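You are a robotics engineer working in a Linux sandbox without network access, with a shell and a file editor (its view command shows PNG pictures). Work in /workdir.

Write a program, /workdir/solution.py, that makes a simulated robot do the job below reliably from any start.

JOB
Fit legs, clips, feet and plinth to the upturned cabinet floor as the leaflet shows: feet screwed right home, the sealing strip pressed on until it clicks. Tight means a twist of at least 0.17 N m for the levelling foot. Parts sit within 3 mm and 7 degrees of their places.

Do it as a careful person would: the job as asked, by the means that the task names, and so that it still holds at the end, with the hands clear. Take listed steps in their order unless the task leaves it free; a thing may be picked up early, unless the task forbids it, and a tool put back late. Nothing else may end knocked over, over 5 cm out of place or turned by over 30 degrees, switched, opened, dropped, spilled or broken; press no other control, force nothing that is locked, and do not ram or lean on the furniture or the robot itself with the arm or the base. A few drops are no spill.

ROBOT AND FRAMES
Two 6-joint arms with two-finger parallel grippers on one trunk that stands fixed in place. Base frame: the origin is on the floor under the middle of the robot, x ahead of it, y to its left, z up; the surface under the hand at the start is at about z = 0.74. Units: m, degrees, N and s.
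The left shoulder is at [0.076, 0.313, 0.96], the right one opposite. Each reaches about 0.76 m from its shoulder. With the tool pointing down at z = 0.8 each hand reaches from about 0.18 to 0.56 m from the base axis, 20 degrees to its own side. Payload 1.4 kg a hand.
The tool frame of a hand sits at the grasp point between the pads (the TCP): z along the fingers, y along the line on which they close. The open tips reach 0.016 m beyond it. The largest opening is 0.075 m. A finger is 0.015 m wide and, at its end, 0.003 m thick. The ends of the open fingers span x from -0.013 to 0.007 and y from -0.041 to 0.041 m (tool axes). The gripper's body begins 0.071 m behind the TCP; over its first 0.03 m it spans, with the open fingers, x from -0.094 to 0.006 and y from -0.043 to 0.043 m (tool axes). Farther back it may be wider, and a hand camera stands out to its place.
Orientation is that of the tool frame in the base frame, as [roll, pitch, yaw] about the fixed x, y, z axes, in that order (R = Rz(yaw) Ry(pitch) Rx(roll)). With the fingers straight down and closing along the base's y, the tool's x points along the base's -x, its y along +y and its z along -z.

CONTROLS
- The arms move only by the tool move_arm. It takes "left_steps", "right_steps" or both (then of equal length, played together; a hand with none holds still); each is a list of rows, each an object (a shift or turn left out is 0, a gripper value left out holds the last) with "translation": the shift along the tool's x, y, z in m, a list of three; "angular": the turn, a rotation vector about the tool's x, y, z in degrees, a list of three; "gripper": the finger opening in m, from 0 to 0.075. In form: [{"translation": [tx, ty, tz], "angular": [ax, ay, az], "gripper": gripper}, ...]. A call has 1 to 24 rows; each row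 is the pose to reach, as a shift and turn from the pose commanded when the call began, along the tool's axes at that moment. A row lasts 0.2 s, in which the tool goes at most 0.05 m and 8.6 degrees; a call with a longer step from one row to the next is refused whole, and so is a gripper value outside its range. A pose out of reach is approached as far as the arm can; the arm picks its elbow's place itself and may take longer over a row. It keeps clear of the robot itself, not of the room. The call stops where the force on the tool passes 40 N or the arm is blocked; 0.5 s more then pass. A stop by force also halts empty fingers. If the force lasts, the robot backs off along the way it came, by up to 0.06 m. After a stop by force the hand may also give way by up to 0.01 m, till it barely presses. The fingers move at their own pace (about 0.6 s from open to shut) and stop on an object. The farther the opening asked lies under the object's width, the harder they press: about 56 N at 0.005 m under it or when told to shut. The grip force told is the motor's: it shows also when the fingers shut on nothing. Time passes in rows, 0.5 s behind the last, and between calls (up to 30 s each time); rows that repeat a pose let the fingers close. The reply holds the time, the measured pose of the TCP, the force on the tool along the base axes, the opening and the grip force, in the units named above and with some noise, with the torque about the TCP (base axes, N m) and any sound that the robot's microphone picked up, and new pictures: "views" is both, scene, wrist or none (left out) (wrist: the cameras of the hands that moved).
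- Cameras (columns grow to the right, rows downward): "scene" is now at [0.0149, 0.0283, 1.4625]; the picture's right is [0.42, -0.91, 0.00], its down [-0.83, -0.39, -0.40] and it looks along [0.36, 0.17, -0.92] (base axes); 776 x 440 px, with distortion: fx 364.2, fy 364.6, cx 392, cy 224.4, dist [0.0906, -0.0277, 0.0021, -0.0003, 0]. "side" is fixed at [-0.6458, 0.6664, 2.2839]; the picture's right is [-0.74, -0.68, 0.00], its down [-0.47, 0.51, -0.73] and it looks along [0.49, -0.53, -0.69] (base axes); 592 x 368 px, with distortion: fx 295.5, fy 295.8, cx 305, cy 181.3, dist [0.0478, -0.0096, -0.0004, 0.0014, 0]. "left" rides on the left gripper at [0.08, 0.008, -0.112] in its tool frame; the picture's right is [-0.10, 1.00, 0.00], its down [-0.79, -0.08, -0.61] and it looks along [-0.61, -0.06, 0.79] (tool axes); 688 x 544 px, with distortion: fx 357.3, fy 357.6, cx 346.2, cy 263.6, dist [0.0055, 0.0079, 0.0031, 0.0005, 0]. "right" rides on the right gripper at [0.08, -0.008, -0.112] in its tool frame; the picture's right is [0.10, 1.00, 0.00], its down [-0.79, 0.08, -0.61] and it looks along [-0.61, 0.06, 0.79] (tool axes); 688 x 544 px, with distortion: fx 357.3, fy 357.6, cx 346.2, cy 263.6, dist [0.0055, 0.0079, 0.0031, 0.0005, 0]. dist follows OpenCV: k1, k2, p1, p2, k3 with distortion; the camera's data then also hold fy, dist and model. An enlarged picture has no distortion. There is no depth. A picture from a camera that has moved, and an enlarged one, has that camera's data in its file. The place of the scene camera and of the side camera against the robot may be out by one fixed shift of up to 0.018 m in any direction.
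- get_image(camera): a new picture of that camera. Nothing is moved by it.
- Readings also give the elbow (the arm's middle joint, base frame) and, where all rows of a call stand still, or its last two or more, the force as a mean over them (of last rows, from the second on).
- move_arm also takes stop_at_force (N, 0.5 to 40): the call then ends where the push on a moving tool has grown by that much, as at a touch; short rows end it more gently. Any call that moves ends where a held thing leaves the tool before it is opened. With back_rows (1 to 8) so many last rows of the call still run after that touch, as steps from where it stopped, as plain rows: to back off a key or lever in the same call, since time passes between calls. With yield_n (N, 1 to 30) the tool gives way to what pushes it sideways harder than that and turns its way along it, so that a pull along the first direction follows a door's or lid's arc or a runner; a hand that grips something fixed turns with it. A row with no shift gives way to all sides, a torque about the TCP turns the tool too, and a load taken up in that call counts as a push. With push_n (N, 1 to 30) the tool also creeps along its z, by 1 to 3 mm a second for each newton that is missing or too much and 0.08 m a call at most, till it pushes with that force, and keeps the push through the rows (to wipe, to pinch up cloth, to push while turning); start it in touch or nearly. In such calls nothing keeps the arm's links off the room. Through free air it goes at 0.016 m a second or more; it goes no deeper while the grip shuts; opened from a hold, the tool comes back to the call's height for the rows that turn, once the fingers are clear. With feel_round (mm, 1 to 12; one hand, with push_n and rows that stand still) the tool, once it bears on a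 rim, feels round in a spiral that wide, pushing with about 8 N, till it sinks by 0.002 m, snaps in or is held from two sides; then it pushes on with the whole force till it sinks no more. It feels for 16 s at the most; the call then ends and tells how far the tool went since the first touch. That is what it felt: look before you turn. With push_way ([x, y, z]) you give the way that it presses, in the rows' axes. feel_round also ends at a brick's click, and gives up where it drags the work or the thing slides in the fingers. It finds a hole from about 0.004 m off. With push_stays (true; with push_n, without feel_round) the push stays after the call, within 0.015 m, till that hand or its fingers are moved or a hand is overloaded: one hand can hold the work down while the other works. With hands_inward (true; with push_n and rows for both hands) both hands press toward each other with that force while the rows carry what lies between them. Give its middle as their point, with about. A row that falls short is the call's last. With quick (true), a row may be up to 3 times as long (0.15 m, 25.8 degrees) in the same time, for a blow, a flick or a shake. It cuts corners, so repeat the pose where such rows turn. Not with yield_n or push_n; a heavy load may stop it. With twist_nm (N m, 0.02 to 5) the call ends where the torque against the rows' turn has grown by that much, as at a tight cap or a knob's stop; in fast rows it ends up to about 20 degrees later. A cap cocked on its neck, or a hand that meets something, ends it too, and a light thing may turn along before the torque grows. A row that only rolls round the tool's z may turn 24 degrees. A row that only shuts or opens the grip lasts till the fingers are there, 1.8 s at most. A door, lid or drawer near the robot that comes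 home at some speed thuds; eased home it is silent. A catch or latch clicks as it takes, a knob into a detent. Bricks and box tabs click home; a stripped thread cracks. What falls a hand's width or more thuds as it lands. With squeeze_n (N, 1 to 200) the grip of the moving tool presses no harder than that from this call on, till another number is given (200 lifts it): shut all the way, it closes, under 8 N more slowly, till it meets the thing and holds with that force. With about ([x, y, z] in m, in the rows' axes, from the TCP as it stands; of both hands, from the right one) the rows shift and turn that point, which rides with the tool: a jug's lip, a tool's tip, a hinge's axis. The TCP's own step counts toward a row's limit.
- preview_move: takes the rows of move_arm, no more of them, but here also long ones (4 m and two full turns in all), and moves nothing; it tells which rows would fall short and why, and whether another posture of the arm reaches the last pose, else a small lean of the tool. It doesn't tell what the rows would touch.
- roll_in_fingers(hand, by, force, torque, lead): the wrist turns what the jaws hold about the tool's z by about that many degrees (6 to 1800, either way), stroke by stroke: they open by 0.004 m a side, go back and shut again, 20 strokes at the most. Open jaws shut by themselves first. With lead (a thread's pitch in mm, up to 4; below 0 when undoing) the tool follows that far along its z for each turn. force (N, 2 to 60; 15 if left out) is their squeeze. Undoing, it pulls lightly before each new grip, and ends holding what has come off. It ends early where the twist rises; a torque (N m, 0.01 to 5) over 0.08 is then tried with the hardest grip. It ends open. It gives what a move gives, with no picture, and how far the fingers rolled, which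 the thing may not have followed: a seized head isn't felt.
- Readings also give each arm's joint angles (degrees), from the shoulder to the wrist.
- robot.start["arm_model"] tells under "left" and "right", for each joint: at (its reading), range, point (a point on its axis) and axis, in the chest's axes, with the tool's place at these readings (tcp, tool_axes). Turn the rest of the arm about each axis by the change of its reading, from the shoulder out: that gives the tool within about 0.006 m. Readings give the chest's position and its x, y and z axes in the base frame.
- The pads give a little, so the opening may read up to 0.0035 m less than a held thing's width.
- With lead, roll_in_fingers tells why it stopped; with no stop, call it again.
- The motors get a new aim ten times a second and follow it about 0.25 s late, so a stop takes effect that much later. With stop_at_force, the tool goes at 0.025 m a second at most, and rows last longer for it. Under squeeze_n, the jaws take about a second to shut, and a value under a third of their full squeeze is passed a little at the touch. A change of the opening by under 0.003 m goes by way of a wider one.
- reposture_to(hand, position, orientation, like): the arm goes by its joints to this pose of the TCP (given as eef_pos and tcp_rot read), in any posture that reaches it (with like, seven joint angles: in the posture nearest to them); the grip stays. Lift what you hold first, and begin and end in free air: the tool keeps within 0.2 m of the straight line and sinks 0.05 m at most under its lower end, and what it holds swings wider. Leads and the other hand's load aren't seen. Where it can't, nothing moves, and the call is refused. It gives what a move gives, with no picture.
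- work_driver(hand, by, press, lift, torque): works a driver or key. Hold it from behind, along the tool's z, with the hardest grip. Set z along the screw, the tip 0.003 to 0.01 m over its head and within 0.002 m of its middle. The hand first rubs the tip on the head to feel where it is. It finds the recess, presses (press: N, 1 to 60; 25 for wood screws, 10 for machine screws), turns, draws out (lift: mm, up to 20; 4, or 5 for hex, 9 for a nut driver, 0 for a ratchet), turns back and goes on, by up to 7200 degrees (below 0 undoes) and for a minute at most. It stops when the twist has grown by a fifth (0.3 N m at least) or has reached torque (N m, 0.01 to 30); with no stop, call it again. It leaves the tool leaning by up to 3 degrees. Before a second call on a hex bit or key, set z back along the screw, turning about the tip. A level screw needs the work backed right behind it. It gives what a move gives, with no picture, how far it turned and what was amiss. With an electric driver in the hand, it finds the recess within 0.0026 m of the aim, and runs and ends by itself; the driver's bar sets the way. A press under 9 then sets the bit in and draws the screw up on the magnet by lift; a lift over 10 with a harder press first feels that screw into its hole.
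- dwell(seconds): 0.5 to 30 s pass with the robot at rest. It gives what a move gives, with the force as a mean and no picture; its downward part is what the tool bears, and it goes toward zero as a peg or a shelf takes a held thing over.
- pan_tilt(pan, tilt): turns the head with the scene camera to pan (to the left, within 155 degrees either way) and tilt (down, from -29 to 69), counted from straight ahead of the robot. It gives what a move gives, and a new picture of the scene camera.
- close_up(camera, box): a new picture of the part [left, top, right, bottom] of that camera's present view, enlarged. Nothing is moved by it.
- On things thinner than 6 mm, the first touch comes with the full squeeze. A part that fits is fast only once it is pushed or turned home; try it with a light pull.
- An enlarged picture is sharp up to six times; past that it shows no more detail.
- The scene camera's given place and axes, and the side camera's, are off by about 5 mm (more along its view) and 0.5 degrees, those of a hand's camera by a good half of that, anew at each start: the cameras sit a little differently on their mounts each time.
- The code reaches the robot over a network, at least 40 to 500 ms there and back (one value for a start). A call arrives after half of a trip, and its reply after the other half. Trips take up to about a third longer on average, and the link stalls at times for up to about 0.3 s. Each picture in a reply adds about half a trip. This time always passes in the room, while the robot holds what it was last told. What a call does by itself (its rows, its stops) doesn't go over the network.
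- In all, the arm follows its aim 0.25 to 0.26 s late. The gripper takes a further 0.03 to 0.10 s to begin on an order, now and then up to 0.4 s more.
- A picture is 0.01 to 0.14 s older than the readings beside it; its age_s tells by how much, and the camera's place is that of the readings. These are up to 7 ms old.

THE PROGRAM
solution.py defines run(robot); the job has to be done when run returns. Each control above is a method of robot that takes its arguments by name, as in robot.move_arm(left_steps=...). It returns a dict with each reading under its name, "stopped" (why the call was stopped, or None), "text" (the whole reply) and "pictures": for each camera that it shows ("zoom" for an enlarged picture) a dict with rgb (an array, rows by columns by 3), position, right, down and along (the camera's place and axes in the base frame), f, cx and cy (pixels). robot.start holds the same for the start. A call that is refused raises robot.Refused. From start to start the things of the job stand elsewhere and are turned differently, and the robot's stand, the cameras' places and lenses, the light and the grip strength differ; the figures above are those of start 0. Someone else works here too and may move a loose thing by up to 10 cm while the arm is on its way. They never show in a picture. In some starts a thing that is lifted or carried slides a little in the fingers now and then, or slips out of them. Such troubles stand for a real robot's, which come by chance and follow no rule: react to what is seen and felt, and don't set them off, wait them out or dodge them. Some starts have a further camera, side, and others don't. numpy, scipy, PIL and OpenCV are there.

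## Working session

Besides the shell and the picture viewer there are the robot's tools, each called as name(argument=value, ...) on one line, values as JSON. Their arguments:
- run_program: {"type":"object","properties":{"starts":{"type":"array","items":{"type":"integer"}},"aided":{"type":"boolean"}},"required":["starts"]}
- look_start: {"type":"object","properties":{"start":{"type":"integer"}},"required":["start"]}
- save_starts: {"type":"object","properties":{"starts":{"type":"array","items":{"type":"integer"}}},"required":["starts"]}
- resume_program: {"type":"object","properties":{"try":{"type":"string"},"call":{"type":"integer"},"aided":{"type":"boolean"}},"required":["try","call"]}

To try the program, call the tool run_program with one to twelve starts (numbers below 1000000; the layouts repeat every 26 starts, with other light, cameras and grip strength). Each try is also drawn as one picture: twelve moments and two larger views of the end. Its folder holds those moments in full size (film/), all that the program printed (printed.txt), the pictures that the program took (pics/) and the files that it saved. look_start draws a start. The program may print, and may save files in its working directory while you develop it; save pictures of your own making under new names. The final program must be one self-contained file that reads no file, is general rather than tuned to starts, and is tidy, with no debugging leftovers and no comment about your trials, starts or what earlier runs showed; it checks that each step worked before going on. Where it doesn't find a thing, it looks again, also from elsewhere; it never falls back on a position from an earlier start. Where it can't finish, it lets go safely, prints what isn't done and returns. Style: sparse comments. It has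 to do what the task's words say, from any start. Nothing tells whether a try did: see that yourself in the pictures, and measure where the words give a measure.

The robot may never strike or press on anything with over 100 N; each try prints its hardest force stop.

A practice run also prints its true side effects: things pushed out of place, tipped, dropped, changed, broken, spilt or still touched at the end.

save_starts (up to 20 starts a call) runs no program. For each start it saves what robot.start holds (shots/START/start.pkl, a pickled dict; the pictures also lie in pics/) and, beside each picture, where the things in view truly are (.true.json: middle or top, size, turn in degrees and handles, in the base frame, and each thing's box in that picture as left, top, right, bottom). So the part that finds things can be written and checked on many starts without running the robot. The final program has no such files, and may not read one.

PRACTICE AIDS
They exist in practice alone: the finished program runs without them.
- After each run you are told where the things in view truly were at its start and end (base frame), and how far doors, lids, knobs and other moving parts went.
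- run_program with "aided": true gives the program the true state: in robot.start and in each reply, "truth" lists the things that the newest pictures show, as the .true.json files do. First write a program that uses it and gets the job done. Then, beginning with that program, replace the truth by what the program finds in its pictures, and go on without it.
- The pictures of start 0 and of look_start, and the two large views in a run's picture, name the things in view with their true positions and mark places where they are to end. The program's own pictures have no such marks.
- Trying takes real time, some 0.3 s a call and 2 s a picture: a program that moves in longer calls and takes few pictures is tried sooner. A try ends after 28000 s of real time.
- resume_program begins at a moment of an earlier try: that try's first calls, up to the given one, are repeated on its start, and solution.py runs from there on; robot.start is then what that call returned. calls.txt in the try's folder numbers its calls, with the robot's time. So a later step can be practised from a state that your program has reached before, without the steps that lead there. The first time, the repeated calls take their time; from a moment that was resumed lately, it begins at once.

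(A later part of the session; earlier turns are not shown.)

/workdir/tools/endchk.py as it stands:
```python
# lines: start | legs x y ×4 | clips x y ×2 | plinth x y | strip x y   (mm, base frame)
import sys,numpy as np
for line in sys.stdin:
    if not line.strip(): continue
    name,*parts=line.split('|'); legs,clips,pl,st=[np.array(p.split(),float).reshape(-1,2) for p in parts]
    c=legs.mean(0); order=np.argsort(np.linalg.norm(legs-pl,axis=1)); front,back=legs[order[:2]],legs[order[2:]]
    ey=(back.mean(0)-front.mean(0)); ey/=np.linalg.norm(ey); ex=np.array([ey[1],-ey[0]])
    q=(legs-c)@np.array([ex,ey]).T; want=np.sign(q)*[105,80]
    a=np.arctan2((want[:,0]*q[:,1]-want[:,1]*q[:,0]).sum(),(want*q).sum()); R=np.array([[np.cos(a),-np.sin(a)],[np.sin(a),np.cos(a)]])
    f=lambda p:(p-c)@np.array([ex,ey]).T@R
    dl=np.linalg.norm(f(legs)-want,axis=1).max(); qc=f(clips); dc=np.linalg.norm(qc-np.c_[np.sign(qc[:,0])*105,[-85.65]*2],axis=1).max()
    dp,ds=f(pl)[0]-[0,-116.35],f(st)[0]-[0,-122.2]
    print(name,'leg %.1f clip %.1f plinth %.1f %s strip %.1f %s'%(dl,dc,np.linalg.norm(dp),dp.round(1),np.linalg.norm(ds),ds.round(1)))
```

run_program(starts=[1093,1095,1096,1097,1100,1102,1105,1106,1107,1108,1109,1115])

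```text
start 1093: the program ran to its end; ended at 1625 s after 778 calls; force stops 0; side effects: none; picture: runs/031_start1093/film.png
truly, at the start (base frame, m): cabinet floor middle [0.495, 0.16, 0.759], turned -90.0 degrees; cabinet leg middle [0.727, 0.413, 0.756], turned -7.0 degrees; plinth clip middle [0.386, 0.353, 0.762], turned 90.0 degrees; cabinet leg middle [0.59, -0.065, 0.801], turned -90.0 degrees; plinth clip middle [0.406, -0.14, 0.762], turned 6.0 degrees; cabinet leg middle [0.571, 0.461, 0.768], turned -47.0 degrees; cabinet leg middle [0.409, -0.008, 0.759], turned 110.0 degrees; plinth middle [0.457, 0.628, 0.8], turned 75.0 degrees; levelling foot middle [0.295, 0.466, 0.762], turned 68.0 degrees; levelling foot middle [0.294, -0.101, 0.762], turned -94.0 degrees; levelling foot middle [0.292, 0.232, 0.755], turned -86.0 degrees; levelling foot middle [0.5, -0.33, 0.755], turned -19.0 degrees; sealing strip middle [0.501, -0.262, 0.759], turned 0.0 degrees; parts board middle [0.475, -0.15, 0.755], turned -90.0 degrees; parts board middle [0.475, 0.47, 0.756], turned -90.0 degrees
truly, at the end (base frame, m): cabinet floor middle [0.495, 0.16, 0.759], turned -90.0 degrees; cabinet leg middle [0.575, 0.264, 0.808], turned 0.0 degrees; cabinet leg middle [0.414, 0.055, 0.808], turned -92.0 degrees; plinth clip middle [0.408, 0.056, 0.792], turned -92.0 degrees; cabinet leg middle [0.575, 0.054, 0.808], turned 178.0 degrees; cabinet leg middle [0.416, 0.265, 0.808], turned -1.0 degrees; plinth middle [0.378, 0.16, 0.808], turned -90.0 degrees; levelling foot middle [0.575, 0.264, 0.856], turned 148.0 degrees; levelling foot middle [0.575, 0.054, 0.856], turned 51.0 degrees; levelling foot middle [0.416, 0.265, 0.856],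 turned -3.0 degrees; levelling foot middle [0.414, 0.055, 0.856], turned 21.0 degrees; sealing strip middle [0.372, 0.16, 0.856], turned 89.0 degrees
All parts are fitted.

start 1095: the program ran to its end; ended at 1675 s after 702 calls; force stops 0; side effects: none; picture: runs/031_start1095/film.png
truly, at the start (base frame, m): cabinet floor middle [0.411, 0.178, 0.759], turned -93.0 degrees; cabinet leg middle [0.559, 0.343, 0.763], turned -149.0 degrees; plinth clip middle [0.245, 0.419, 0.762], turned -94.0 degrees; cabinet leg middle [0.559, 0.022, 0.756], turned -20.0 degrees; plinth clip middle [0.335, -0.045, 0.762], turned 90.0 degrees; cabinet leg middle [0.439, 0.39, 0.799], turned 86.0 degrees; cabinet leg middle [0.358, -0.155, 0.799], turned 143.0 degrees; plinth middle [0.358, 0.664, 0.797], turned -154.0 degrees; levelling foot middle [0.525, 0.499, 0.767], turned 168.0 degrees; levelling foot middle [0.471, -0.147, 0.767], turned -96.0 degrees; levelling foot middle [0.383, 0.532, 0.767], turned 64.0 degrees; levelling foot middle [0.576, -0.179, 0.755], turned -83.0 degrees; sealing strip middle [0.381, -0.276, 0.759], turned 157.0 degrees; parts board middle [0.367, 0.487, 0.756], turned -88.0 degrees; parts board middle [0.385, -0.156, 0.755], turned -87.0 degrees
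truly, at the end (base frame, m): cabinet floor middle [0.411, 0.178, 0.759], turned -93.0 degrees; cabinet leg middle [0.486, 0.069, 0.808], turned 176.0 degrees; plinth clip middle [0.332, 0.288, 0.792], turned -94.0 degrees; cabinet leg middle [0.497, 0.279, 0.808], turned -95.0 degrees; plinth clip middle [0.319, 0.078, 0.792], turned -94.0 degrees; cabinet leg middle [0.337, 0.287, 0.808], turned 86.0 degrees; cabinet leg middle [0.325, 0.078, 0.808], turned 176.0 degrees; plinth middle [0.295, 0.186, 0.808], turned -94.0 degrees; levelling foot middle [0.497, 0.279, 0.856], turned 132.0 degrees; levelling foot middle [0.325, 0.078, 0.856], turned -55.0 degrees; levelling foot middle [0.337, 0.287, 0.856], turned 25.0 degrees; levelling foot middle [0.486, 0.069, 0.856], turned -34.0 degrees; sealing strip middle [0.289, 0.186, 0.856], turned 86.0 degrees; parts board middle [0.367, 0.487, 0.756], turned -88.0 degrees
All parts are fitted.

start 1096: the program ran to its end; ended at 1634 s after 716 calls; force stops 0; side effects: none; picture: runs/031_start1096/film.png
truly, at the start (base frame, m): cabinet floor middle [0.418, 0.154, 0.759], turned -90.0 degrees; cabinet leg middle [0.394, 0.311, 0.771], turned 144.0 degrees; plinth clip middle [0.207, 0.447, 0.759], turned -57.0 degrees; cabinet leg middle [0.486, -0.107, 0.801], turned -96.0 degrees; plinth clip middle [0.258, -0.065, 0.762], turned -19.0 degrees; cabinet leg middle [0.49, 0.451, 0.768], turned -159.0 degrees; cabinet leg middle [0.343, -0.115, 0.799], turned -90.0 degrees; plinth middle [0.346, 0.643, 0.8], turned -89.0 degrees; levelling foot middle [0.579, 0.434, 0.755], turned -145.0 degrees; levelling foot middle [0.461, -0.181, 0.767], turned 95.0 degrees; levelling foot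 middle [0.33, 0.389, 0.767], turned -115.0 degrees; levelling foot middle [0.327, -0.184, 0.767], turned -48.0 degrees; sealing strip middle [0.318, -0.267, 0.759], turned -12.0 degrees; parts board middle [0.363, -0.18, 0.755], turned -96.0 degrees; parts board middle [0.381, 0.48, 0.756], turned -91.0 degrees
truly, at the end (base frame, m): cabinet floor middle [0.418, 0.154, 0.759], turned -90.0 degrees; cabinet leg middle [0.498, 0.26, 0.808], turned -90.0 degrees; plinth clip middle [0.333, 0.259, 0.792], turned -90.0 degrees; cabinet leg middle [0.338, 0.049, 0.808], turned -90.0 degrees; plinth clip middle [0.332, 0.049, 0.792], turned -90.0 degrees; cabinet leg middle [0.499, 0.05, 0.808], turned 179.0 degrees; cabinet leg middle [0.338, 0.259, 0.808], turned -90.0 degrees; plinth middle [0.301, 0.153, 0.808], turned -90.0 degrees; levelling foot middle [0.498, 0.26, 0.856], turned -167.0 degrees; levelling foot middle [0.499, 0.05, 0.856], turned 87.0 degrees; levelling foot middle [0.338, 0.259, 0.856], turned -130.0 degrees; levelling foot middle [0.338, 0.049, 0.856], turned -35.0 degrees; sealing strip middle [0.295, 0.154, 0.856], turned 89.0 degrees; parts board middle [0.381, 0.48, 0.756], turned -91.0 degrees
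All parts are fitted.

start 1097: the program ran to its end; ended at 1672 s after 753 calls; force stops 0; side effects: none; picture: runs/031_start1097/film.png
truly, at the start (base frame, m): cabinet floor middle [0.444, 0.198, 0.759], turned -91.0 degrees; cabinet leg middle [0.622, 0.498, 0.787], turned -55.0 degrees; plinth clip middle [0.357, 0.481, 0.762], turned -65.0 degrees; cabinet leg middle [0.54, -0.015, 0.801], turned -90.0 degrees; plinth clip middle [0.354, -0.033, 0.762], turned -34.0 degrees; cabinet leg middle [0.465, 0.371, 0.756], turned -84.0 degrees; cabinet leg middle [0.445, -0.015, 0.801], turned -90.0 degrees; plinth middle [0.405, 0.744, 0.754], turned -10.0 degrees; levelling foot middle [0.54, 0.476, 0.767], turned 68.0 degrees; levelling foot middle [0.577, -0.113, 0.767], turned 115.0 degrees; levelling foot middle [0.238, 0.526, 0.762], turned -137.0 degrees; levelling foot middle [0.477, -0.111, 0.767], turned 103.0 degrees; sealing strip middle [0.432, -0.222, 0.759], turned 174.0 degrees; parts board middle [0.425, 0.52, 0.756], turned -90.0 degrees; parts board middle [0.425, -0.1, 0.755], turned -90.0 degrees
truly, at the end (base frame, m): cabinet floor middle [0.445, 0.198, 0.759], turned -91.0 degrees; cabinet leg middle [0.366, 0.305, 0.808], turned -93.0 degrees; plinth clip middle [0.36, 0.305, 0.792], turned -93.0 degrees; cabinet leg middle [0.363, 0.095, 0.808], turned -92.0 degrees; plinth clip middle [0.357, 0.095, 0.792], turned -92.0 degrees; cabinet leg middle [0.523, 0.092, 0.808], turned 88.0 degrees; cabinet leg middle [0.526, 0.302, 0.808], turned -93.0 degrees; plinth middle [0.328, 0.201, 0.808], turned -91.0 degrees; levelling foot middle [0.366, 0.305, 0.856], turned -18.0 degrees; levelling foot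 middle [0.523, 0.092, 0.856], turned 127.0 degrees; levelling foot middle [0.526, 0.302, 0.856], turned 89.0 degrees; levelling foot middle [0.363, 0.095, 0.856], turned 138.0 degrees; sealing strip middle [0.322, 0.201, 0.856], turned 89.0 degrees; parts board middle [0.425, 0.52, 0.756], turned -90.0 degrees
All parts are fitted.

start 1100: the program ran to its end; ended at 1398 s after 704 calls; force stops 0; side effects: none; picture: runs/031_start1100/film.png
truly, at the start (base frame, m): cabinet floor middle [0.458, 0.149, 0.759], turned -93.0 degrees; cabinet leg middle [0.598, 0.486, 0.799], turned -158.0 degrees; plinth clip middle [0.342, 0.384, 0.762], turned 141.0 degrees; cabinet leg middle [0.676, -0.11, 0.787], turned -30.0 degrees; plinth clip middle [0.389, -0.153, 0.762], turned 152.0 degrees; cabinet leg middle [0.574, 0.437, 0.768], turned -171.0 degrees; cabinet leg middle [0.512, -0.074, 0.801], turned -93.0 degrees; plinth middle [0.482, 0.558, 0.802], turned -177.0 degrees; levelling foot middle [0.424, 0.49, 0.767], turned 33.0 degrees; levelling foot middle [0.643, -0.249, 0.767], turned 88.0 degrees; levelling foot middle [0.444, 0.379, 0.767], turned -8.0 degrees; levelling foot middle [0.509, -0.156, 0.767], turned -93.0 degrees; sealing strip middle [0.41, -0.274, 0.759], turned 23.0 degrees; parts board middle [0.488, -0.158, 0.755], turned -93.0 degrees; parts board middle [0.487, 0.476, 0.756], turned -87.0 degrees
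truly, at the end (base frame, m): cabinet floor middle [0.459, 0.149, 0.759], turned -93.0 degrees; cabinet leg middle [0.385, 0.259, 0.808], turned 175.0 degrees; plinth clip middle [0.379, 0.259, 0.792], turned -94.0 degrees; cabinet leg middle [0.533, 0.04, 0.808], turned -5.0 degrees; plinth clip middle [0.367, 0.049, 0.792], turned -93.0 degrees; cabinet leg middle [0.545, 0.25, 0.808], turned -5.0 degrees; cabinet leg middle [0.373, 0.049, 0.808], turned -93.0 degrees; plinth middle [0.343, 0.157, 0.808], turned -93.0 degrees; levelling foot middle [0.545, 0.25, 0.856], turned -169.0 degrees; levelling foot middle [0.533, 0.04, 0.856], turned 86.0 degrees; levelling foot middle [0.385, 0.259, 0.856], turned -48.0 degrees; levelling foot middle [0.373, 0.049, 0.856], turned -77.0 degrees; sealing strip middle [0.337, 0.157, 0.856], turned 87.0 degrees
All parts are fitted.

start 1102: the program ran to its end; ended at 1920 s after 910 calls; force stops 0; side effects: none; picture: runs/031_start1102/film.png
truly, at the start (base frame, m): cabinet floor middle [0.461, 0.153, 0.759], turned -92.0 degrees; cabinet leg middle [0.617, 0.478, 0.787], turned 5.0 degrees; plinth clip middle [0.344, 0.477, 0.762], turned 134.0 degrees; cabinet leg middle [0.589, -0.054, 0.799], turned 5.0 degrees; plinth clip middle [0.284, -0.073, 0.762], turned 114.0 degrees; cabinet leg middle [0.48, 0.37, 0.8], turned -17.0 degrees; cabinet leg middle [0.471, -0.013, 0.761], turned 78.0 degrees; plinth middle [0.504, 0.578, 0.802], turned 77.0 degrees; levelling foot middle [0.577, 0.383, 0.767], turned 84.0 degrees; levelling foot middle [0.56, -0.171, 0.767], turned -117.0 degrees; levelling foot middle [0.246, 0.303, 0.755], turned -18.0 degrees; levelling foot middle [0.38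, -0.171, 0.767], turned 80.0 degrees; sealing strip middle [0.462, -0.277, 0.759], turned -18.0 degrees; parts board middle [0.41, 0.469, 0.756], turned -87.0 degrees; parts board middle [0.425, -0.15, 0.755], turned -90.0 degrees
truly, at the end (base frame, m): cabinet floor middle [0.462, 0.153, 0.759], turned -92.0 degrees; cabinet leg middle [0.545, 0.255, 0.808], turned -92.0 degrees; plinth clip middle [0.379, 0.261, 0.792], turned -92.0 degrees; cabinet leg middle [0.539, 0.046, 0.808], turned -2.0 degrees; plinth clip middle [0.373, 0.05, 0.792], turned -93.0 degrees; cabinet leg middle [0.385, 0.26, 0.808], turned -3.0 degrees; cabinet leg middle [0.379, 0.05, 0.808], turned 87.0 degrees; plinth middle [0.346, 0.157, 0.808], turned -92.0 degrees; levelling foot middle [0.385, 0.26, 0.856], turned 46.0 degrees; levelling foot middle [0.539, 0.046, 0.856], turned -73.0 degrees; levelling foot middle [0.545, 0.255, 0.856], turned 47.0 degrees; levelling foot middle [0.379, 0.05, 0.856], turned 75.0 degrees; sealing strip middle [0.34, 0.157, 0.856], turned 88.0 degrees; parts board middle [0.41, 0.469, 0.756], turned -87.0 degrees
Trouble: the fingers did not shut on the leg as they should
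Trouble: the leg is not where it was
Trouble: the leg is not where it was
Trouble: the fingers did not get round the leg
Trouble: the clip is not where it was
All parts are fitted.

start 1105: the program ran to its end; ended at 1751 s after 840 calls; force stops 0; side effects: none; picture: runs/031_start1105/film.png
truly, at the start (base frame, m): cabinet floor middle [0.447, 0.171, 0.759], turned -92.0 degrees; cabinet leg middle [0.639, 0.419, 0.787], turned 168.0 degrees; plinth clip middle [0.361, 0.429, 0.762], turned 94.0 degrees; cabinet leg middle [0.612, -0.082, 0.787], turned 102.0 degrees; plinth clip middle [0.337, -0.121, 0.762], turned 162.0 degrees; cabinet leg middle [0.492, 0.449, 0.771], turned 92.0 degrees; cabinet leg middle [0.472, -0.067, 0.784], turned 78.0 degrees; plinth middle [0.518, 0.6, 0.802], turned 175.0 degrees; levelling foot middle [0.492, 0.491, 0.767], turned 172.0 degrees; levelling foot middle [0.314, -0.249, 0.767], turned -132.0 degrees; levelling foot middle [0.408, 0.497, 0.767], turned -17.0 degrees; levelling foot middle [0.364, -0.034, 0.767], turned -12.0 degrees; sealing strip middle [0.512, -0.252, 0.759], turned 19.0 degrees; parts board middle [0.425, -0.15, 0.755], turned -90.0 degrees; parts board middle [0.433, 0.493, 0.756], turned -92.0 degrees
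truly, at the end (base frame, m): cabinet floor middle [0.447, 0.172, 0.759], turned -92.0 degrees; cabinet leg middle [0.37, 0.279, 0.808], turned 88.0 degrees; plinth clip middle [0.364, 0.278, 0.792], turned -91.0 degrees; cabinet leg middle [0.364, 0.069, 0.808], turned -2.0 degrees; plinth clip middle [0.358, 0.068, 0.792], turned -92.0 degrees; cabinet leg middle [0.524, 0.065, 0.808], turned -92.0 degrees; cabinet leg middle [0.53, 0.274, 0.808], turned -4.0 degrees; plinth middle [0.33, 0.175, 0.808], turned -92.0 degrees; levelling foot middle [0.53, 0.274, 0.856], turned 156.0 degrees; levelling foot middle [0.364, 0.069, 0.856], turned -24.0 degrees; levelling foot middle [0.37, 0.279, 0.856], turned -33.0 degrees; levelling foot middle [0.524, 0.065, 0.856], turned -20.0 degrees; sealing strip middle [0.324, 0.175, 0.856], turned 88.0 degrees; parts board middle [0.433, 0.493, 0.756], turned -92.0 degrees
Trouble: the fingers did not shut on the clip as they should
Trouble: the foot is not in its place
All parts are fitted.

start 1106: the program ran to its end; ended at 1574 s after 841 calls; force stops 0; side effects: none; picture: runs/031_start1106/film.png
truly, at the start (base frame, m): cabinet floor middle [0.501, 0.117, 0.759], turned -92.0 degrees; cabinet leg middle [0.579, 0.406, 0.799], turned 62.0 degrees; plinth clip middle [0.313, 0.292, 0.76], turned -156.0 degrees; cabinet leg middle [0.635, -0.079, 0.799], turned 59.0 degrees; plinth clip middle [0.326, -0.201, 0.762], turned -25.0 degrees; cabinet leg middle [0.411, 0.39, 0.799], turned -160.0 degrees; cabinet leg middle [0.454, -0.155, 0.799], turned -40.0 degrees; plinth middle [0.467, 0.508, 0.802], turned -179.0 degrees; levelling foot middle [0.683, -0.155, 0.755], turned 159.0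 degrees; levelling foot middle [0.489, 0.423, 0.767], turned -89.0 degrees; levelling foot middle [0.482, -0.365, 0.755], turned 39.0 degrees; sealing strip middle [0.475, -0.285, 0.759], turned 0.0 degrees; parts board middle [0.475, -0.2, 0.755], turned -90.0 degrees; parts board middle [0.468, 0.426, 0.756], turned -89.0 degrees
truly, at the end (base frame, m): cabinet floor middle [0.502, 0.117, 0.759], turned -92.0 degrees; cabinet leg middle [0.579, 0.01, 0.808], turned 86.0 degrees; plinth clip middle [0.418, 0.225, 0.792], turned -91.0 degrees; cabinet leg middle [0.585, 0.219, 0.808], turned 88.0 degrees; plinth clip middle [0.412, 0.015, 0.792], turned -92.0 degrees; cabinet leg middle [0.424, 0.224, 0.808], turned 179.0 degrees; cabinet leg middle [0.419, 0.014, 0.808], turned -2.0 degrees; plinth middle [0.385, 0.12, 0.808], turned -92.0 degrees; levelling foot middle [0.585, 0.219, 0.856], turned -159.0 degrees; levelling foot middle [0.579, 0.01, 0.856], turned 170.0 degrees; levelling foot middle [0.424, 0.224, 0.856], turned -112.0 degrees; levelling foot middle [0.418, 0.014, 0.856], turned 146.0 degrees; sealing strip middle [0.379, 0.121, 0.856], turned 88.0 degrees
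Trouble: the left arm stopped: stopped in row 14 (left hand): the held thing left the tool; the commanded pose is now the measured one
All parts are fitted.

start 1107: the program ran to its end; ended at 1799 s after 837 calls; force stops 0; side effects: none; picture: runs/031_start1107/film.png
truly, at the start (base frame, m): cabinet floor middle [0.439, 0.095, 0.759], turned -174.0 degrees; cabinet leg middle [0.585, 0.31, 0.799], turned -136.0 degrees; plinth clip middle [0.313, 0.388, 0.762], turned -46.0 degrees; cabinet leg middle [0.668, -0.128, 0.756], turned 89.0 degrees; plinth clip middle [0.369, -0.205, 0.762], turned -87.0 degrees; cabinet leg middle [0.461, 0.249, 0.767], turned 76.0 degrees; cabinet leg middle [0.395, -0.14, 0.799], turned -108.0 degrees; plinth middle [0.412, 0.615, 0.754], turned 5.0 degrees; levelling foot middle [0.607, 0.47, 0.762], turned 100.0 degrees; levelling foot middle [0.619, -0.192, 0.762], turned 136.0 degrees; levelling foot middle [0.485, 0.316, 0.767], turned 0.0 degrees; levelling foot middle [0.509, -0.202, 0.767], turned -35.0 degrees; sealing strip middle [0.414, -0.389, 0.747], turned -5.0 degrees; parts board middle [0.422, -0.211, 0.755], turned -91.0 degrees; parts board middle [0.425, 0.42, 0.756], turned -90.0 degrees
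truly, at the end (base frame, m): cabinet floor middle [0.44, 0.095, 0.759], turned -175.0 degrees; cabinet leg middle [0.536, 0.185, 0.808], turned -175.0 degrees; plinth clip middle [0.327, 0.17, 0.792], turned -175.0 degrees; cabinet leg middle [0.552, 0.026, 0.808], turned 95.0 degrees; plinth clip middle [0.536, 0.191, 0.792], turned -175.0 degrees; cabinet leg middle [0.328, 0.165, 0.808], turned 95.0 degrees; cabinet leg middle [0.343, 0.006, 0.808], turned -84.0 degrees; plinth middle [0.429, 0.21, 0.808], turned -174.0 degrees; levelling foot middle [0.536, 0.185, 0.856], turned 154.0 degrees; levelling foot middle [0.552, 0.026, 0.856], turned -175.0 degrees; levelling foot middle [0.328, 0.165, 0.856], turned -9.0 degrees; levelling foot middle [0.343, 0.006, 0.856], turned -12.0 degrees; sealing strip middle [0.428, 0.216, 0.856], turned -174.0 degrees; parts board middle [0.425, 0.42, 0.756], turned -90.0 degrees
Trouble: the leg is not where it was
All parts are fitted.

start 1108: the program ran to its end; ended at 1605 s after 670 calls; force stops 0; side effects: none; picture: runs/031_start1108/film.png
truly, at the start (base frame, m): cabinet floor middle [0.429, 0.215, 0.759], turned -91.0 degrees; cabinet leg middle [0.584, 0.516, 0.787], turned -107.0 degrees; plinth clip middle [0.305, 0.477, 0.762], turned 28.0 degrees; cabinet leg middle [0.58, -0.045, 0.787], turned 101.0 degrees; plinth clip middle [0.279, 0.007, 0.762], turned -116.0 degrees; cabinet leg middle [0.395, 0.435, 0.801], turned -90.0 degrees; cabinet leg middle [0.457, 0.057, 0.771], turned -29.0 degrees; plinth middle [0.381, 0.709, 0.79], turned 20.0 degrees; levelling foot middle [0.571, 0.585, 0.762], turned -95.0 degrees; levelling foot middle [0.296, -0.096, 0.767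], turned -178.0 degrees; levelling foot middle [0.235, 0.573, 0.767], turned 28.0 degrees; levelling foot middle [0.226, -0.171, 0.767], turned -62.0 degrees; sealing strip middle [0.438, -0.228, 0.758], turned 157.0 degrees; parts board middle [0.353, -0.093, 0.755], turned -93.0 degrees; parts board middle [0.375, 0.52, 0.756], turned -90.0 degrees
truly, at the end (base frame, m): cabinet floor middle [0.429, 0.216, 0.759], turned -91.0 degrees; cabinet leg middle [0.511, 0.319, 0.808], turned -91.0 degrees; plinth clip middle [0.345, 0.323, 0.792], turned -92.0 degrees; cabinet leg middle [0.348, 0.112, 0.808], turned 88.0 degrees; plinth clip middle [0.342, 0.112, 0.792], turned -92.0 degrees; cabinet leg middle [0.351, 0.322, 0.808], turned -92.0 degrees; cabinet leg middle [0.508, 0.109, 0.808], turned 178.0 degrees; plinth middle [0.313, 0.219, 0.808], turned -91.0 degrees; levelling foot middle [0.508, 0.109, 0.856], turned 167.0 degrees; levelling foot middle [0.511, 0.319, 0.856], turned -114.0 degrees; levelling foot middle [0.351, 0.322, 0.856], turned -38.0 degrees; levelling foot middle [0.348, 0.112, 0.856], turned -106.0 degrees; sealing strip middle [0.307, 0.219, 0.856], turned -91.0 degrees; parts board middle [0.375, 0.52, 0.756], turned -90.0 degrees
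All parts are fitted.

start 1109: the program ran to its end; ended at 1456 s after 652 calls; force stops 0; side effects: none; picture: runs/031_start1109/film.png
truly, at the start (base frame, m): cabinet floor middle [0.401, 0.252, 0.759], turned -89.0 degrees; cabinet leg middle [0.489, 0.533, 0.799], turned -179.0 degrees; plinth clip middle [0.301, 0.574, 0.762], turned -83.0 degrees; cabinet leg middle [0.458, 0.053, 0.799], turned -23.0 degrees; plinth clip middle [0.208, 0.028, 0.759], turned -84.0 degrees; cabinet leg middle [0.44, 0.413, 0.77], turned -15.0 degrees; cabinet leg middle [0.369, -0.01, 0.8], turned -178.0 degrees; plinth middle [0.375, 0.652, 0.802], turned -180.0 degrees; levelling foot middle [0.367, 0.748, 0.755], turned -49.0 degrees; levelling foot middle [0.58, -0.102, 0.755], turned -146.0 degrees; levelling foot middle [0.416, 0.55, 0.767], turned 80.0 degrees; levelling foot middle [0.572, -0.022, 0.755], turned -101.0 degrees; sealing strip middle [0.373, -0.164, 0.759], turned 154.0 degrees; parts board middle [0.38, -0.055, 0.755], turned -92.0 degrees; parts board middle [0.375, 0.57, 0.756], turned -90.0 degrees
truly, at the end (base frame, m): cabinet floor middle [0.4, 0.252, 0.759], turned -89.0 degrees; cabinet leg middle [0.479, 0.359, 0.808], turned -179.0 degrees; plinth clip middle [0.312, 0.357, 0.792], turned -90.0 degrees; cabinet leg middle [0.318, 0.356, 0.808], turned 90.0 degrees; plinth clip middle [0.316, 0.146, 0.792], turned -90.0 degrees; cabinet leg middle [0.482, 0.149, 0.808], turned -91.0 degrees; cabinet leg middle [0.322, 0.146, 0.808], turned -180.0 degrees; plinth middle [0.283, 0.251, 0.808], turned -89.0 degrees; levelling foot middle [0.479, 0.359, 0.856], turned 49.0 degrees; levelling foot middle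 [0.322, 0.146, 0.856], turned -101.0 degrees; levelling foot middle [0.318, 0.356, 0.856], turned 6.0 degrees; levelling foot middle [0.482, 0.149, 0.856], turned -110.0 degrees; sealing strip middle [0.277, 0.251, 0.856], turned 91.0 degrees; parts board middle [0.375, 0.57, 0.756], turned -90.0 degrees
All parts are fitted.

start 1115: the program ran to its end; ended at 1309 s after 643 calls; force stops 0; side effects: none; picture: runs/031_start1115/film.png
truly, at the start (base frame, m): cabinet floor middle [0.364, 0.158, 0.759], turned -89.0 degrees; cabinet leg middle [0.556, 0.502, 0.756], turned 55.0 degrees; plinth clip middle [0.198, 0.425, 0.762], turned -60.0 degrees; cabinet leg middle [0.44, -0.065, 0.801], turned -90.0 degrees; plinth clip middle [0.204, -0.046, 0.762], turned -31.0 degrees; cabinet leg middle [0.298, 0.421, 0.8], turned 132.0 degrees; cabinet leg middle [0.345, 0.006, 0.771], turned 1.0 degrees; plinth middle [0.345, 0.577, 0.802], turned 171.0 degrees; levelling foot middle [0.384, 0.632, 0.761], turned 90.0 degrees; levelling foot middle [0.302, -0.151, 0.767], turned 9.0 degrees; levelling foot middle [0.39, 0.472, 0.767], turned 33.0 degrees; levelling foot middle [0.271, -0.039, 0.767], turned -90.0 degrees; sealing strip middle [0.347, -0.259, 0.759], turned -14.0 degrees; parts board middle [0.325, -0.15, 0.755], turned -90.0 degrees; parts board middle [0.332, 0.496, 0.756], turned -99.0 degrees
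truly, at the end (base frame, m): cabinet floor middle [0.364, 0.158, 0.759], turned -89.0 degrees; cabinet leg middle [0.286, 0.052, 0.808], turned 90.0 degrees; plinth clip middle [0.277, 0.262, 0.792], turned -90.0 degrees; cabinet leg middle [0.443, 0.264, 0.808], turned -90.0 degrees; plinth clip middle [0.28, 0.052, 0.792], turned -90.0 degrees; cabinet leg middle [0.282, 0.262, 0.808], turned 180.0 degrees; cabinet leg middle [0.446, 0.054, 0.808], turned -91.0 degrees; plinth middle [0.248, 0.156, 0.808], turned -89.0 degrees; levelling foot middle [0.446, 0.054, 0.856], turned -19.0 degrees; levelling foot middle [0.286, 0.052, 0.856], turned 16.0 degrees; levelling foot middle [0.443, 0.264, 0.856], turned 9.0 degrees; levelling foot middle [0.282, 0.262, 0.856], turned -58.0 degrees; sealing strip middle [0.242, 0.156, 0.856], turned 91.0 degrees; parts board middle [0.332, 0.496, 0.756], turned -99.0 degrees
All parts are fitted.
```

```bash
cd /workdir && python3 tools/endchk.py <<'EOF'
1093|575 264 414 55 575 54 416 265|408 56 408 56|378 160|372 160
1095|486 69 497 279 337 287 325 78|332 288 319 78|295 186|289 186
1096|498 260 338 49 499 50 338 259|333 259 332 49|301 153|295 154
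1097|366 305 363 95 523 92 526 302|360 305 357 95|328 201|322 201
1100|385 259 533 40 545 250 373 49|379 259 367 49|343 157|337 157
1102|545 255 539 46 385 260 379 50|379 261 373 50|346 157|340 157
1105|370 279 364 69 524 65 530 274|364 278 358 68|330 175|324 175
1106|579 10 585 219 424 224 419 14|418 225 412 15|385 120|379 121
1107|536 185 552 26 328 165 343 6|327 170 536 191|429 210|428 216
1108|511 319 348 112 351 322 508 109|345 323 342 112|313 219|307 219
1109|479 359 318 356 482 149 322 146|312 357 316 146|283 251|277 251
1115|286 52 443 264 282 262 446 54|277 262 280 52|248 156|242 156
EOF
cat tools/pt.py; ls runs/031_start1093/film runs/031_start1093/pics | tail -30
```

```text
1093 leg 0.6 clip 1.3 plinth 0.7 [ 0.1 -0.7] strip 0.8 [ 0.2 -0.8]
1095 leg 0.7 clip 1.0 plinth 1.5 [-1.4 -0.1] strip 1.2 [-1.1 -0.3]
1096 leg 0.7 clip 1.0 plinth 1.4 [ 1.1 -0.9] strip 1.1 [ 0.  -1.1]
1097 leg 0.3 clip 0.6 plinth 0.7 [-0.6 -0.2] strip 0.6 [-0.5 -0.3]
1100 leg 0.3 clip 0.7 plinth 0.9 [-0.9  0.1] strip 0.6 [-0.6 -0. ]
1102 leg 0.5 clip 0.9 plinth 1.0 [-0.9  0.3] strip 0.8 [-0.8  0.1]
1105 leg 0.5 clip 1.3 plinth 0.7 [ 0.1 -0.7] strip 0.9 [ 0.2 -0.8]
1106 leg 0.7 clip 1.6 plinth 0.5 [-0.1 -0.4] strip 1.1 [-0.9 -0.6]
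1107 leg 0.6 clip 0.7 plinth 1.4 [-0.3  1.3] strip 1.1 [0.1 1.1]
1108 leg 0.3 clip 1.3 plinth 1.7 [-1.6 -0.2] strip 1.6 [-1.5 -0.3]
1109 leg 0.6 clip 1.3 plinth 1.1 [-0.5 -0.9] strip 1.2 [-0.6 -1.1]
1115 leg 0.7 clip 0.3 plinth 0.3 [0.2 0.1] strip 0.2 [ 0.2 -0.1]
# pt.py RUN t0 t1 [w cols] -> tiles the hand pictures taken between two robot times
import sys,glob,cv2,numpy as np,os
run,t0,t1=sys.argv[1],float(sys.argv[2]),float(sys.argv[3]); w,cols=(int(sys.argv[4]),int(sys.argv[5])) if len(sys.argv)>4 else (250,6)
T={int(l.split()[0]):float(l.split()[1]) for l in open(f'/workdir/runs/{run}/calls.txt') if l[0].isdigit()}
ims=[]
for f in sorted(glob.glob(f'/workdir/runs/{run}/pics/*.png'),key=lambda f:int(os.path.basename(f).split('_')[0])):
    n,cam=os.path.basename(f)[:-4].split('_'); n=int(n)
    if cam in('left','right') and t0<=T.get(n,-1)<=t1:
        i=cv2.imread(f); i=cv2.resize(i,(w,int(w*544/688)),interpolation=cv2.INTER_AREA); cv2.putText(i,'%d %s %.0fs'%(n,cam[0],T[n]),(3,13),0,0.45,(0,255,255),1); ims.append(i)
h=ims[0].shape[0]; S=np.zeros((h*((len(ims)+cols-1)//cols),w*cols,3),np.uint8)
for k,i in enumerate(ims): S[k//cols*h:k//cols*h+h,k%cols*w:k%cols*w+w]=i
cv2.imwrite('/workdir/out/'+os.environ.get('O','a')+'.png',S); print(len(ims))
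801_right.json
801_right.png
803_right.json
803_right.png
810_right.json
810_right.png
811_zoom.json
811_zoom.png
814_right.json
814_right.png
815_zoom.json
815_zoom.png
818_right.json
818_right.png
819_zoom.json
819_zoom.png
828_right.json
828_right.png
829_zoom.json
829_zoom.png
831_scene.json
831_scene.png
832_zoom.json
832_zoom.png
833_zoom.json
833_zoom.png
834_zoom.json
834_zoom.png
835_zoom.json
835_zoom.png
```

View /workdir/runs/031_start1093/film.png

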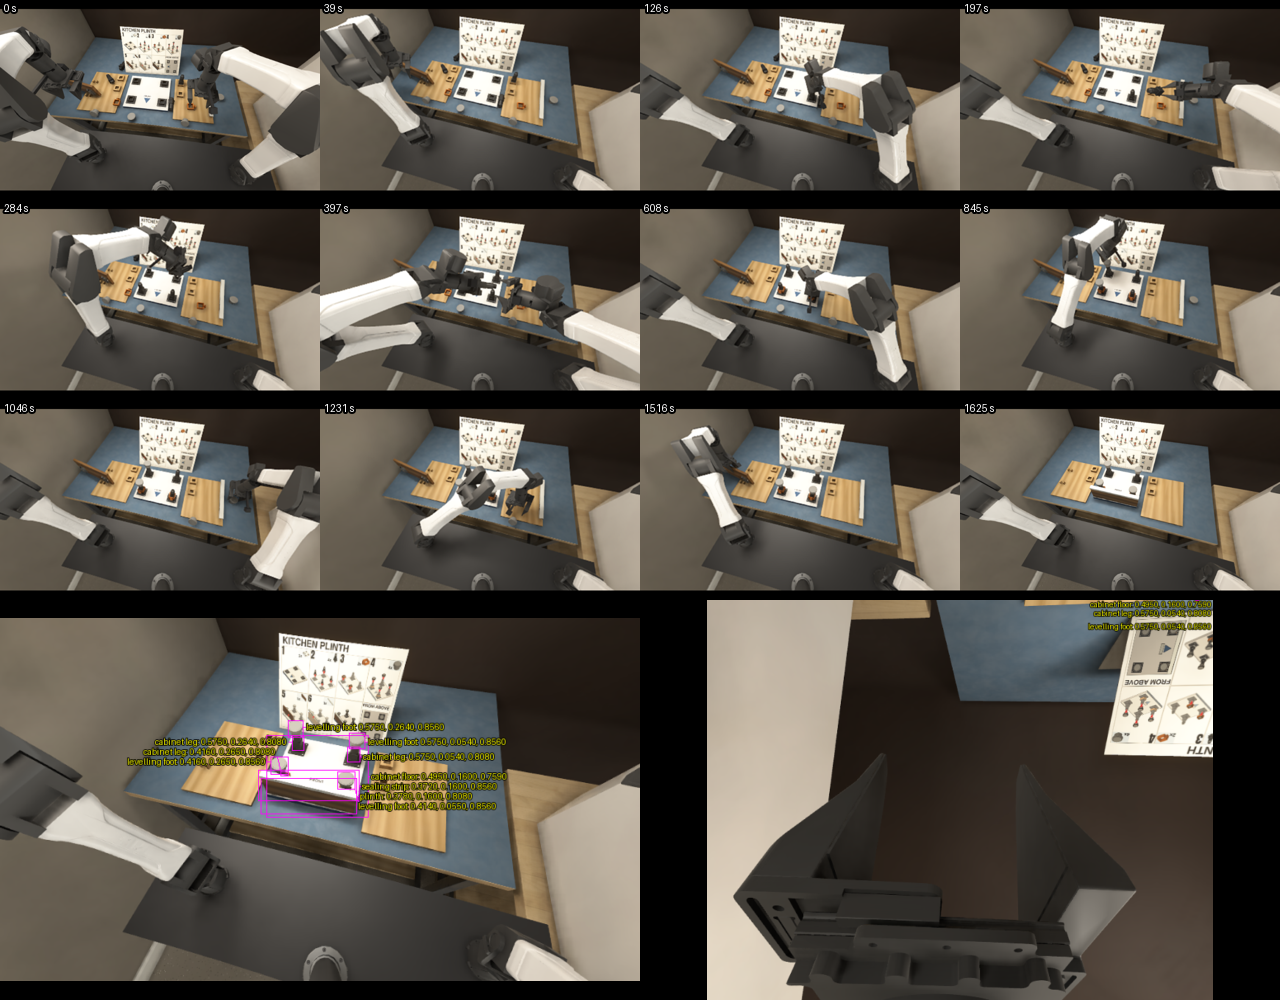

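View /workdir/runs/031_start1106/film.png

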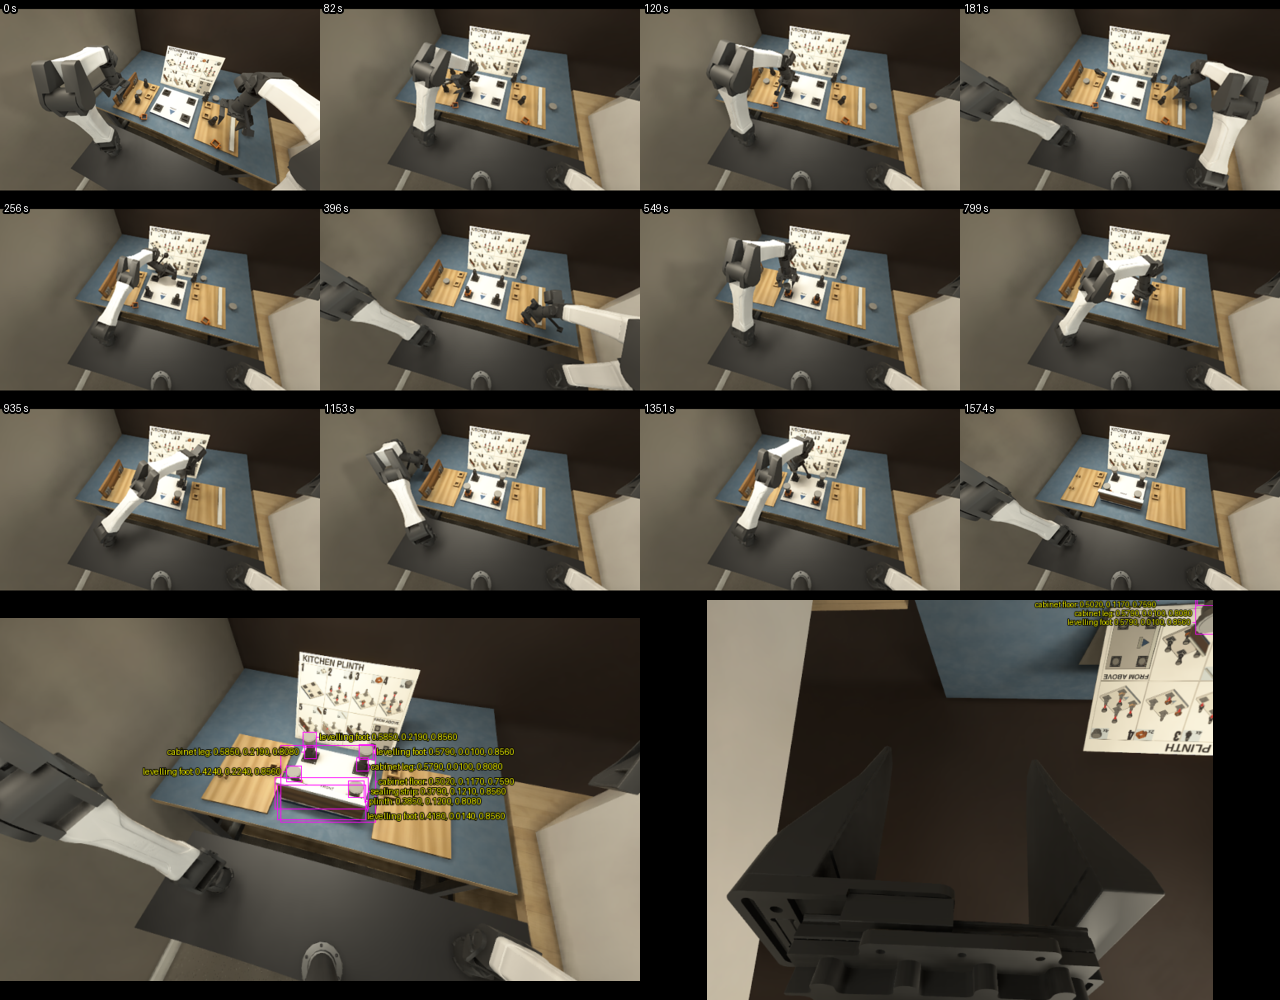

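```bash
cd /workdir && python3 tools/pt.py 031_start1093 1380 1625 320 4; ls runs/031_start1106/pics | head -3; cat runs/031_start1106/calls.txt | awk '$4!="move_arm"' | awk '{print $1,$2,$4}' | tr '\n' ';' | cut -c1-6000
```

```text
19
000_left.json
000_left.png
000_right.json
1 0.9 reposture_to;3 4.7 reposture_to;5 8.4 pan_tilt;6 11.1 close_up;7 11.2 close_up;8 11.4 close_up;9 11.6 close_up;65 164.3 reposture_to;67 166.2 reposture_to;69 170.9 get_image;70 171.1 close_up;71 171.3 close_up;72 171.4 close_up;73 171.6 close_up;623 1224.1 reposture_to;779 1455.7 close_up;782 1473.6 close_up;788 1484.1 close_up;801 1501.5 close_up;803 1511.7 reposture_to;816 1539.8 close_up;819 1547.9 close_up;823 1552.3 close_up;835 1568.0 close_up;837 1573.3 get_image;838 1573.5 close_up;839 1573.7 close_up;840 1573.9 close_up;841 1574.0 close_up;
```

View /workdir/out/a.png

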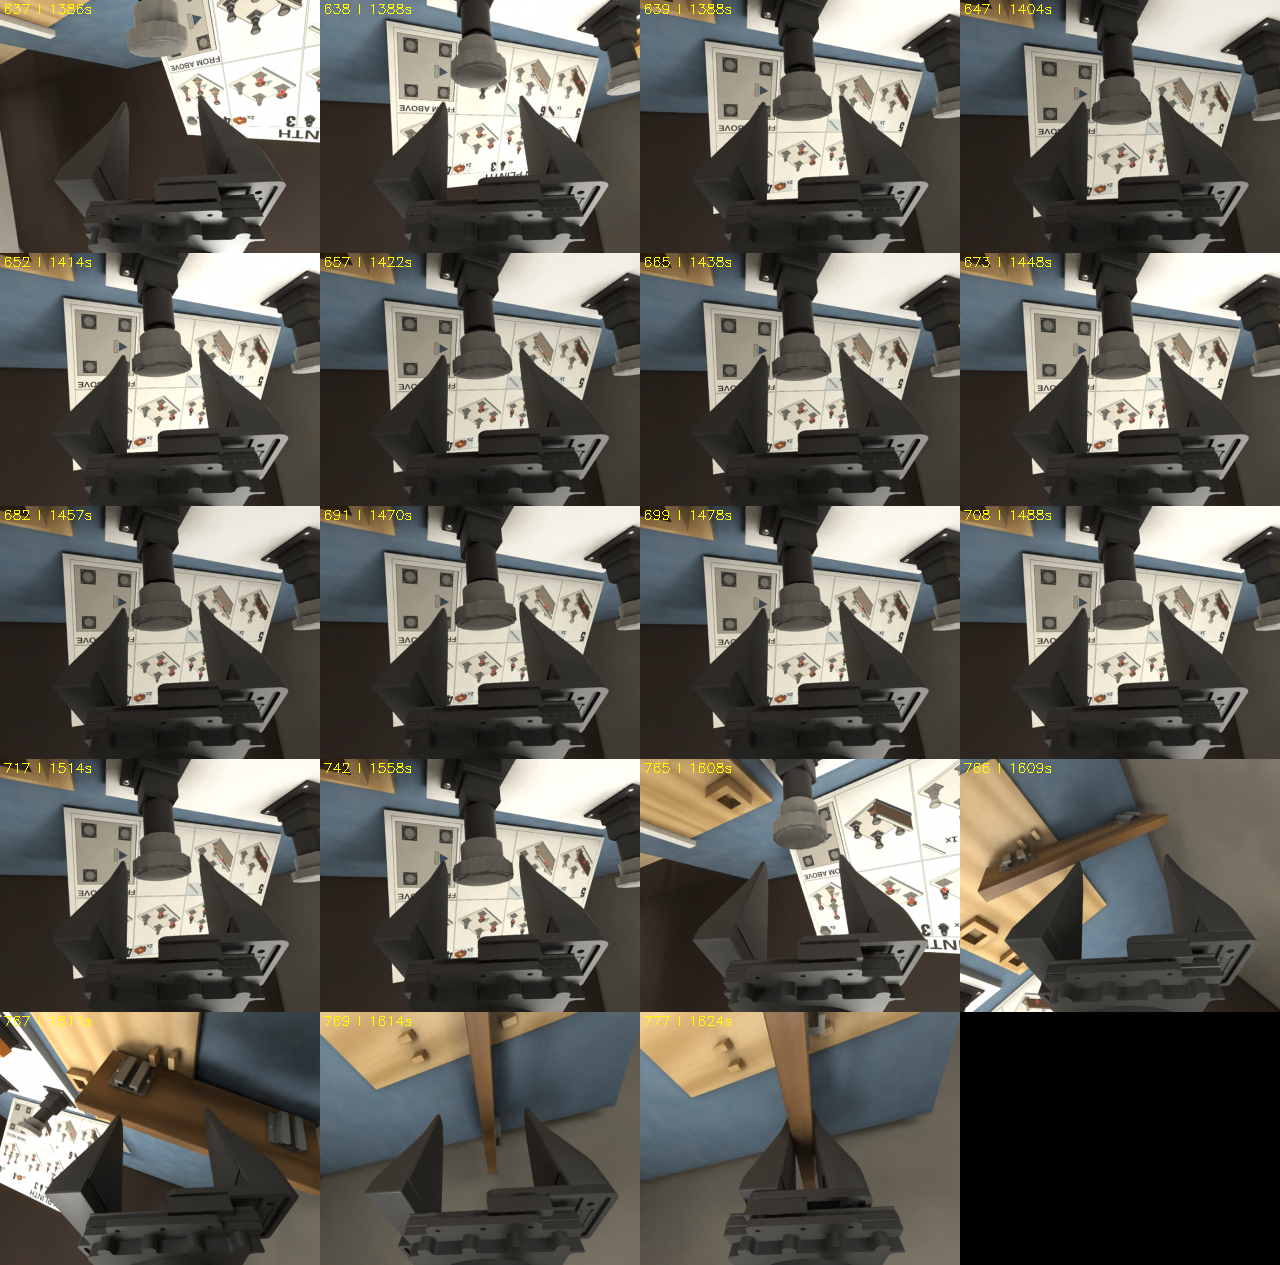

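```bash
cd /workdir && cat > /tmp/tile.py <<'EOF'
import sys,glob,cv2,numpy as np,os
run,a,b,w,cols,out=sys.argv[1],int(sys.argv[2]),int(sys.argv[3]),int(sys.argv[4]),int(sys.argv[5]),sys.argv[6]
ims=[]
for f in sorted(glob.glob(f'/workdir/runs/{run}/pics/*.png'),key=lambda f:int(os.path.basename(f).split('_')[0])):
    n,cam=os.path.basename(f)[:-4].split('_'); n=int(n)
    if a<=n<=b and (len(sys.argv)<8 or cam in sys.argv[7].split(',')):
        i=cv2.resize(cv2.imread(f),(w,int(w*.75)),interpolation=cv2.INTER_AREA); cv2.putText(i,'%d %s'%(n,cam[0]),(3,13),0,0.45,(0,255,255),1); ims.append(i)
h=ims[0].shape[0]; S=np.zeros((h*((len(ims)+cols-1)//cols),w*cols,3),np.uint8)
for k,i in enumerate(ims): S[k//cols*h:k//cols*h+h,k%cols*w:k%cols*w+w]=i
cv2.imwrite('/workdir/out/'+out+'.png',S); print(len(ims))
EOF
python3 /tmp/tile.py 031_start1093 778 840 320 4 a; python3 /tmp/tile.py 031_start1106 0 2000 128 12 b left
```

```text
22
97
```

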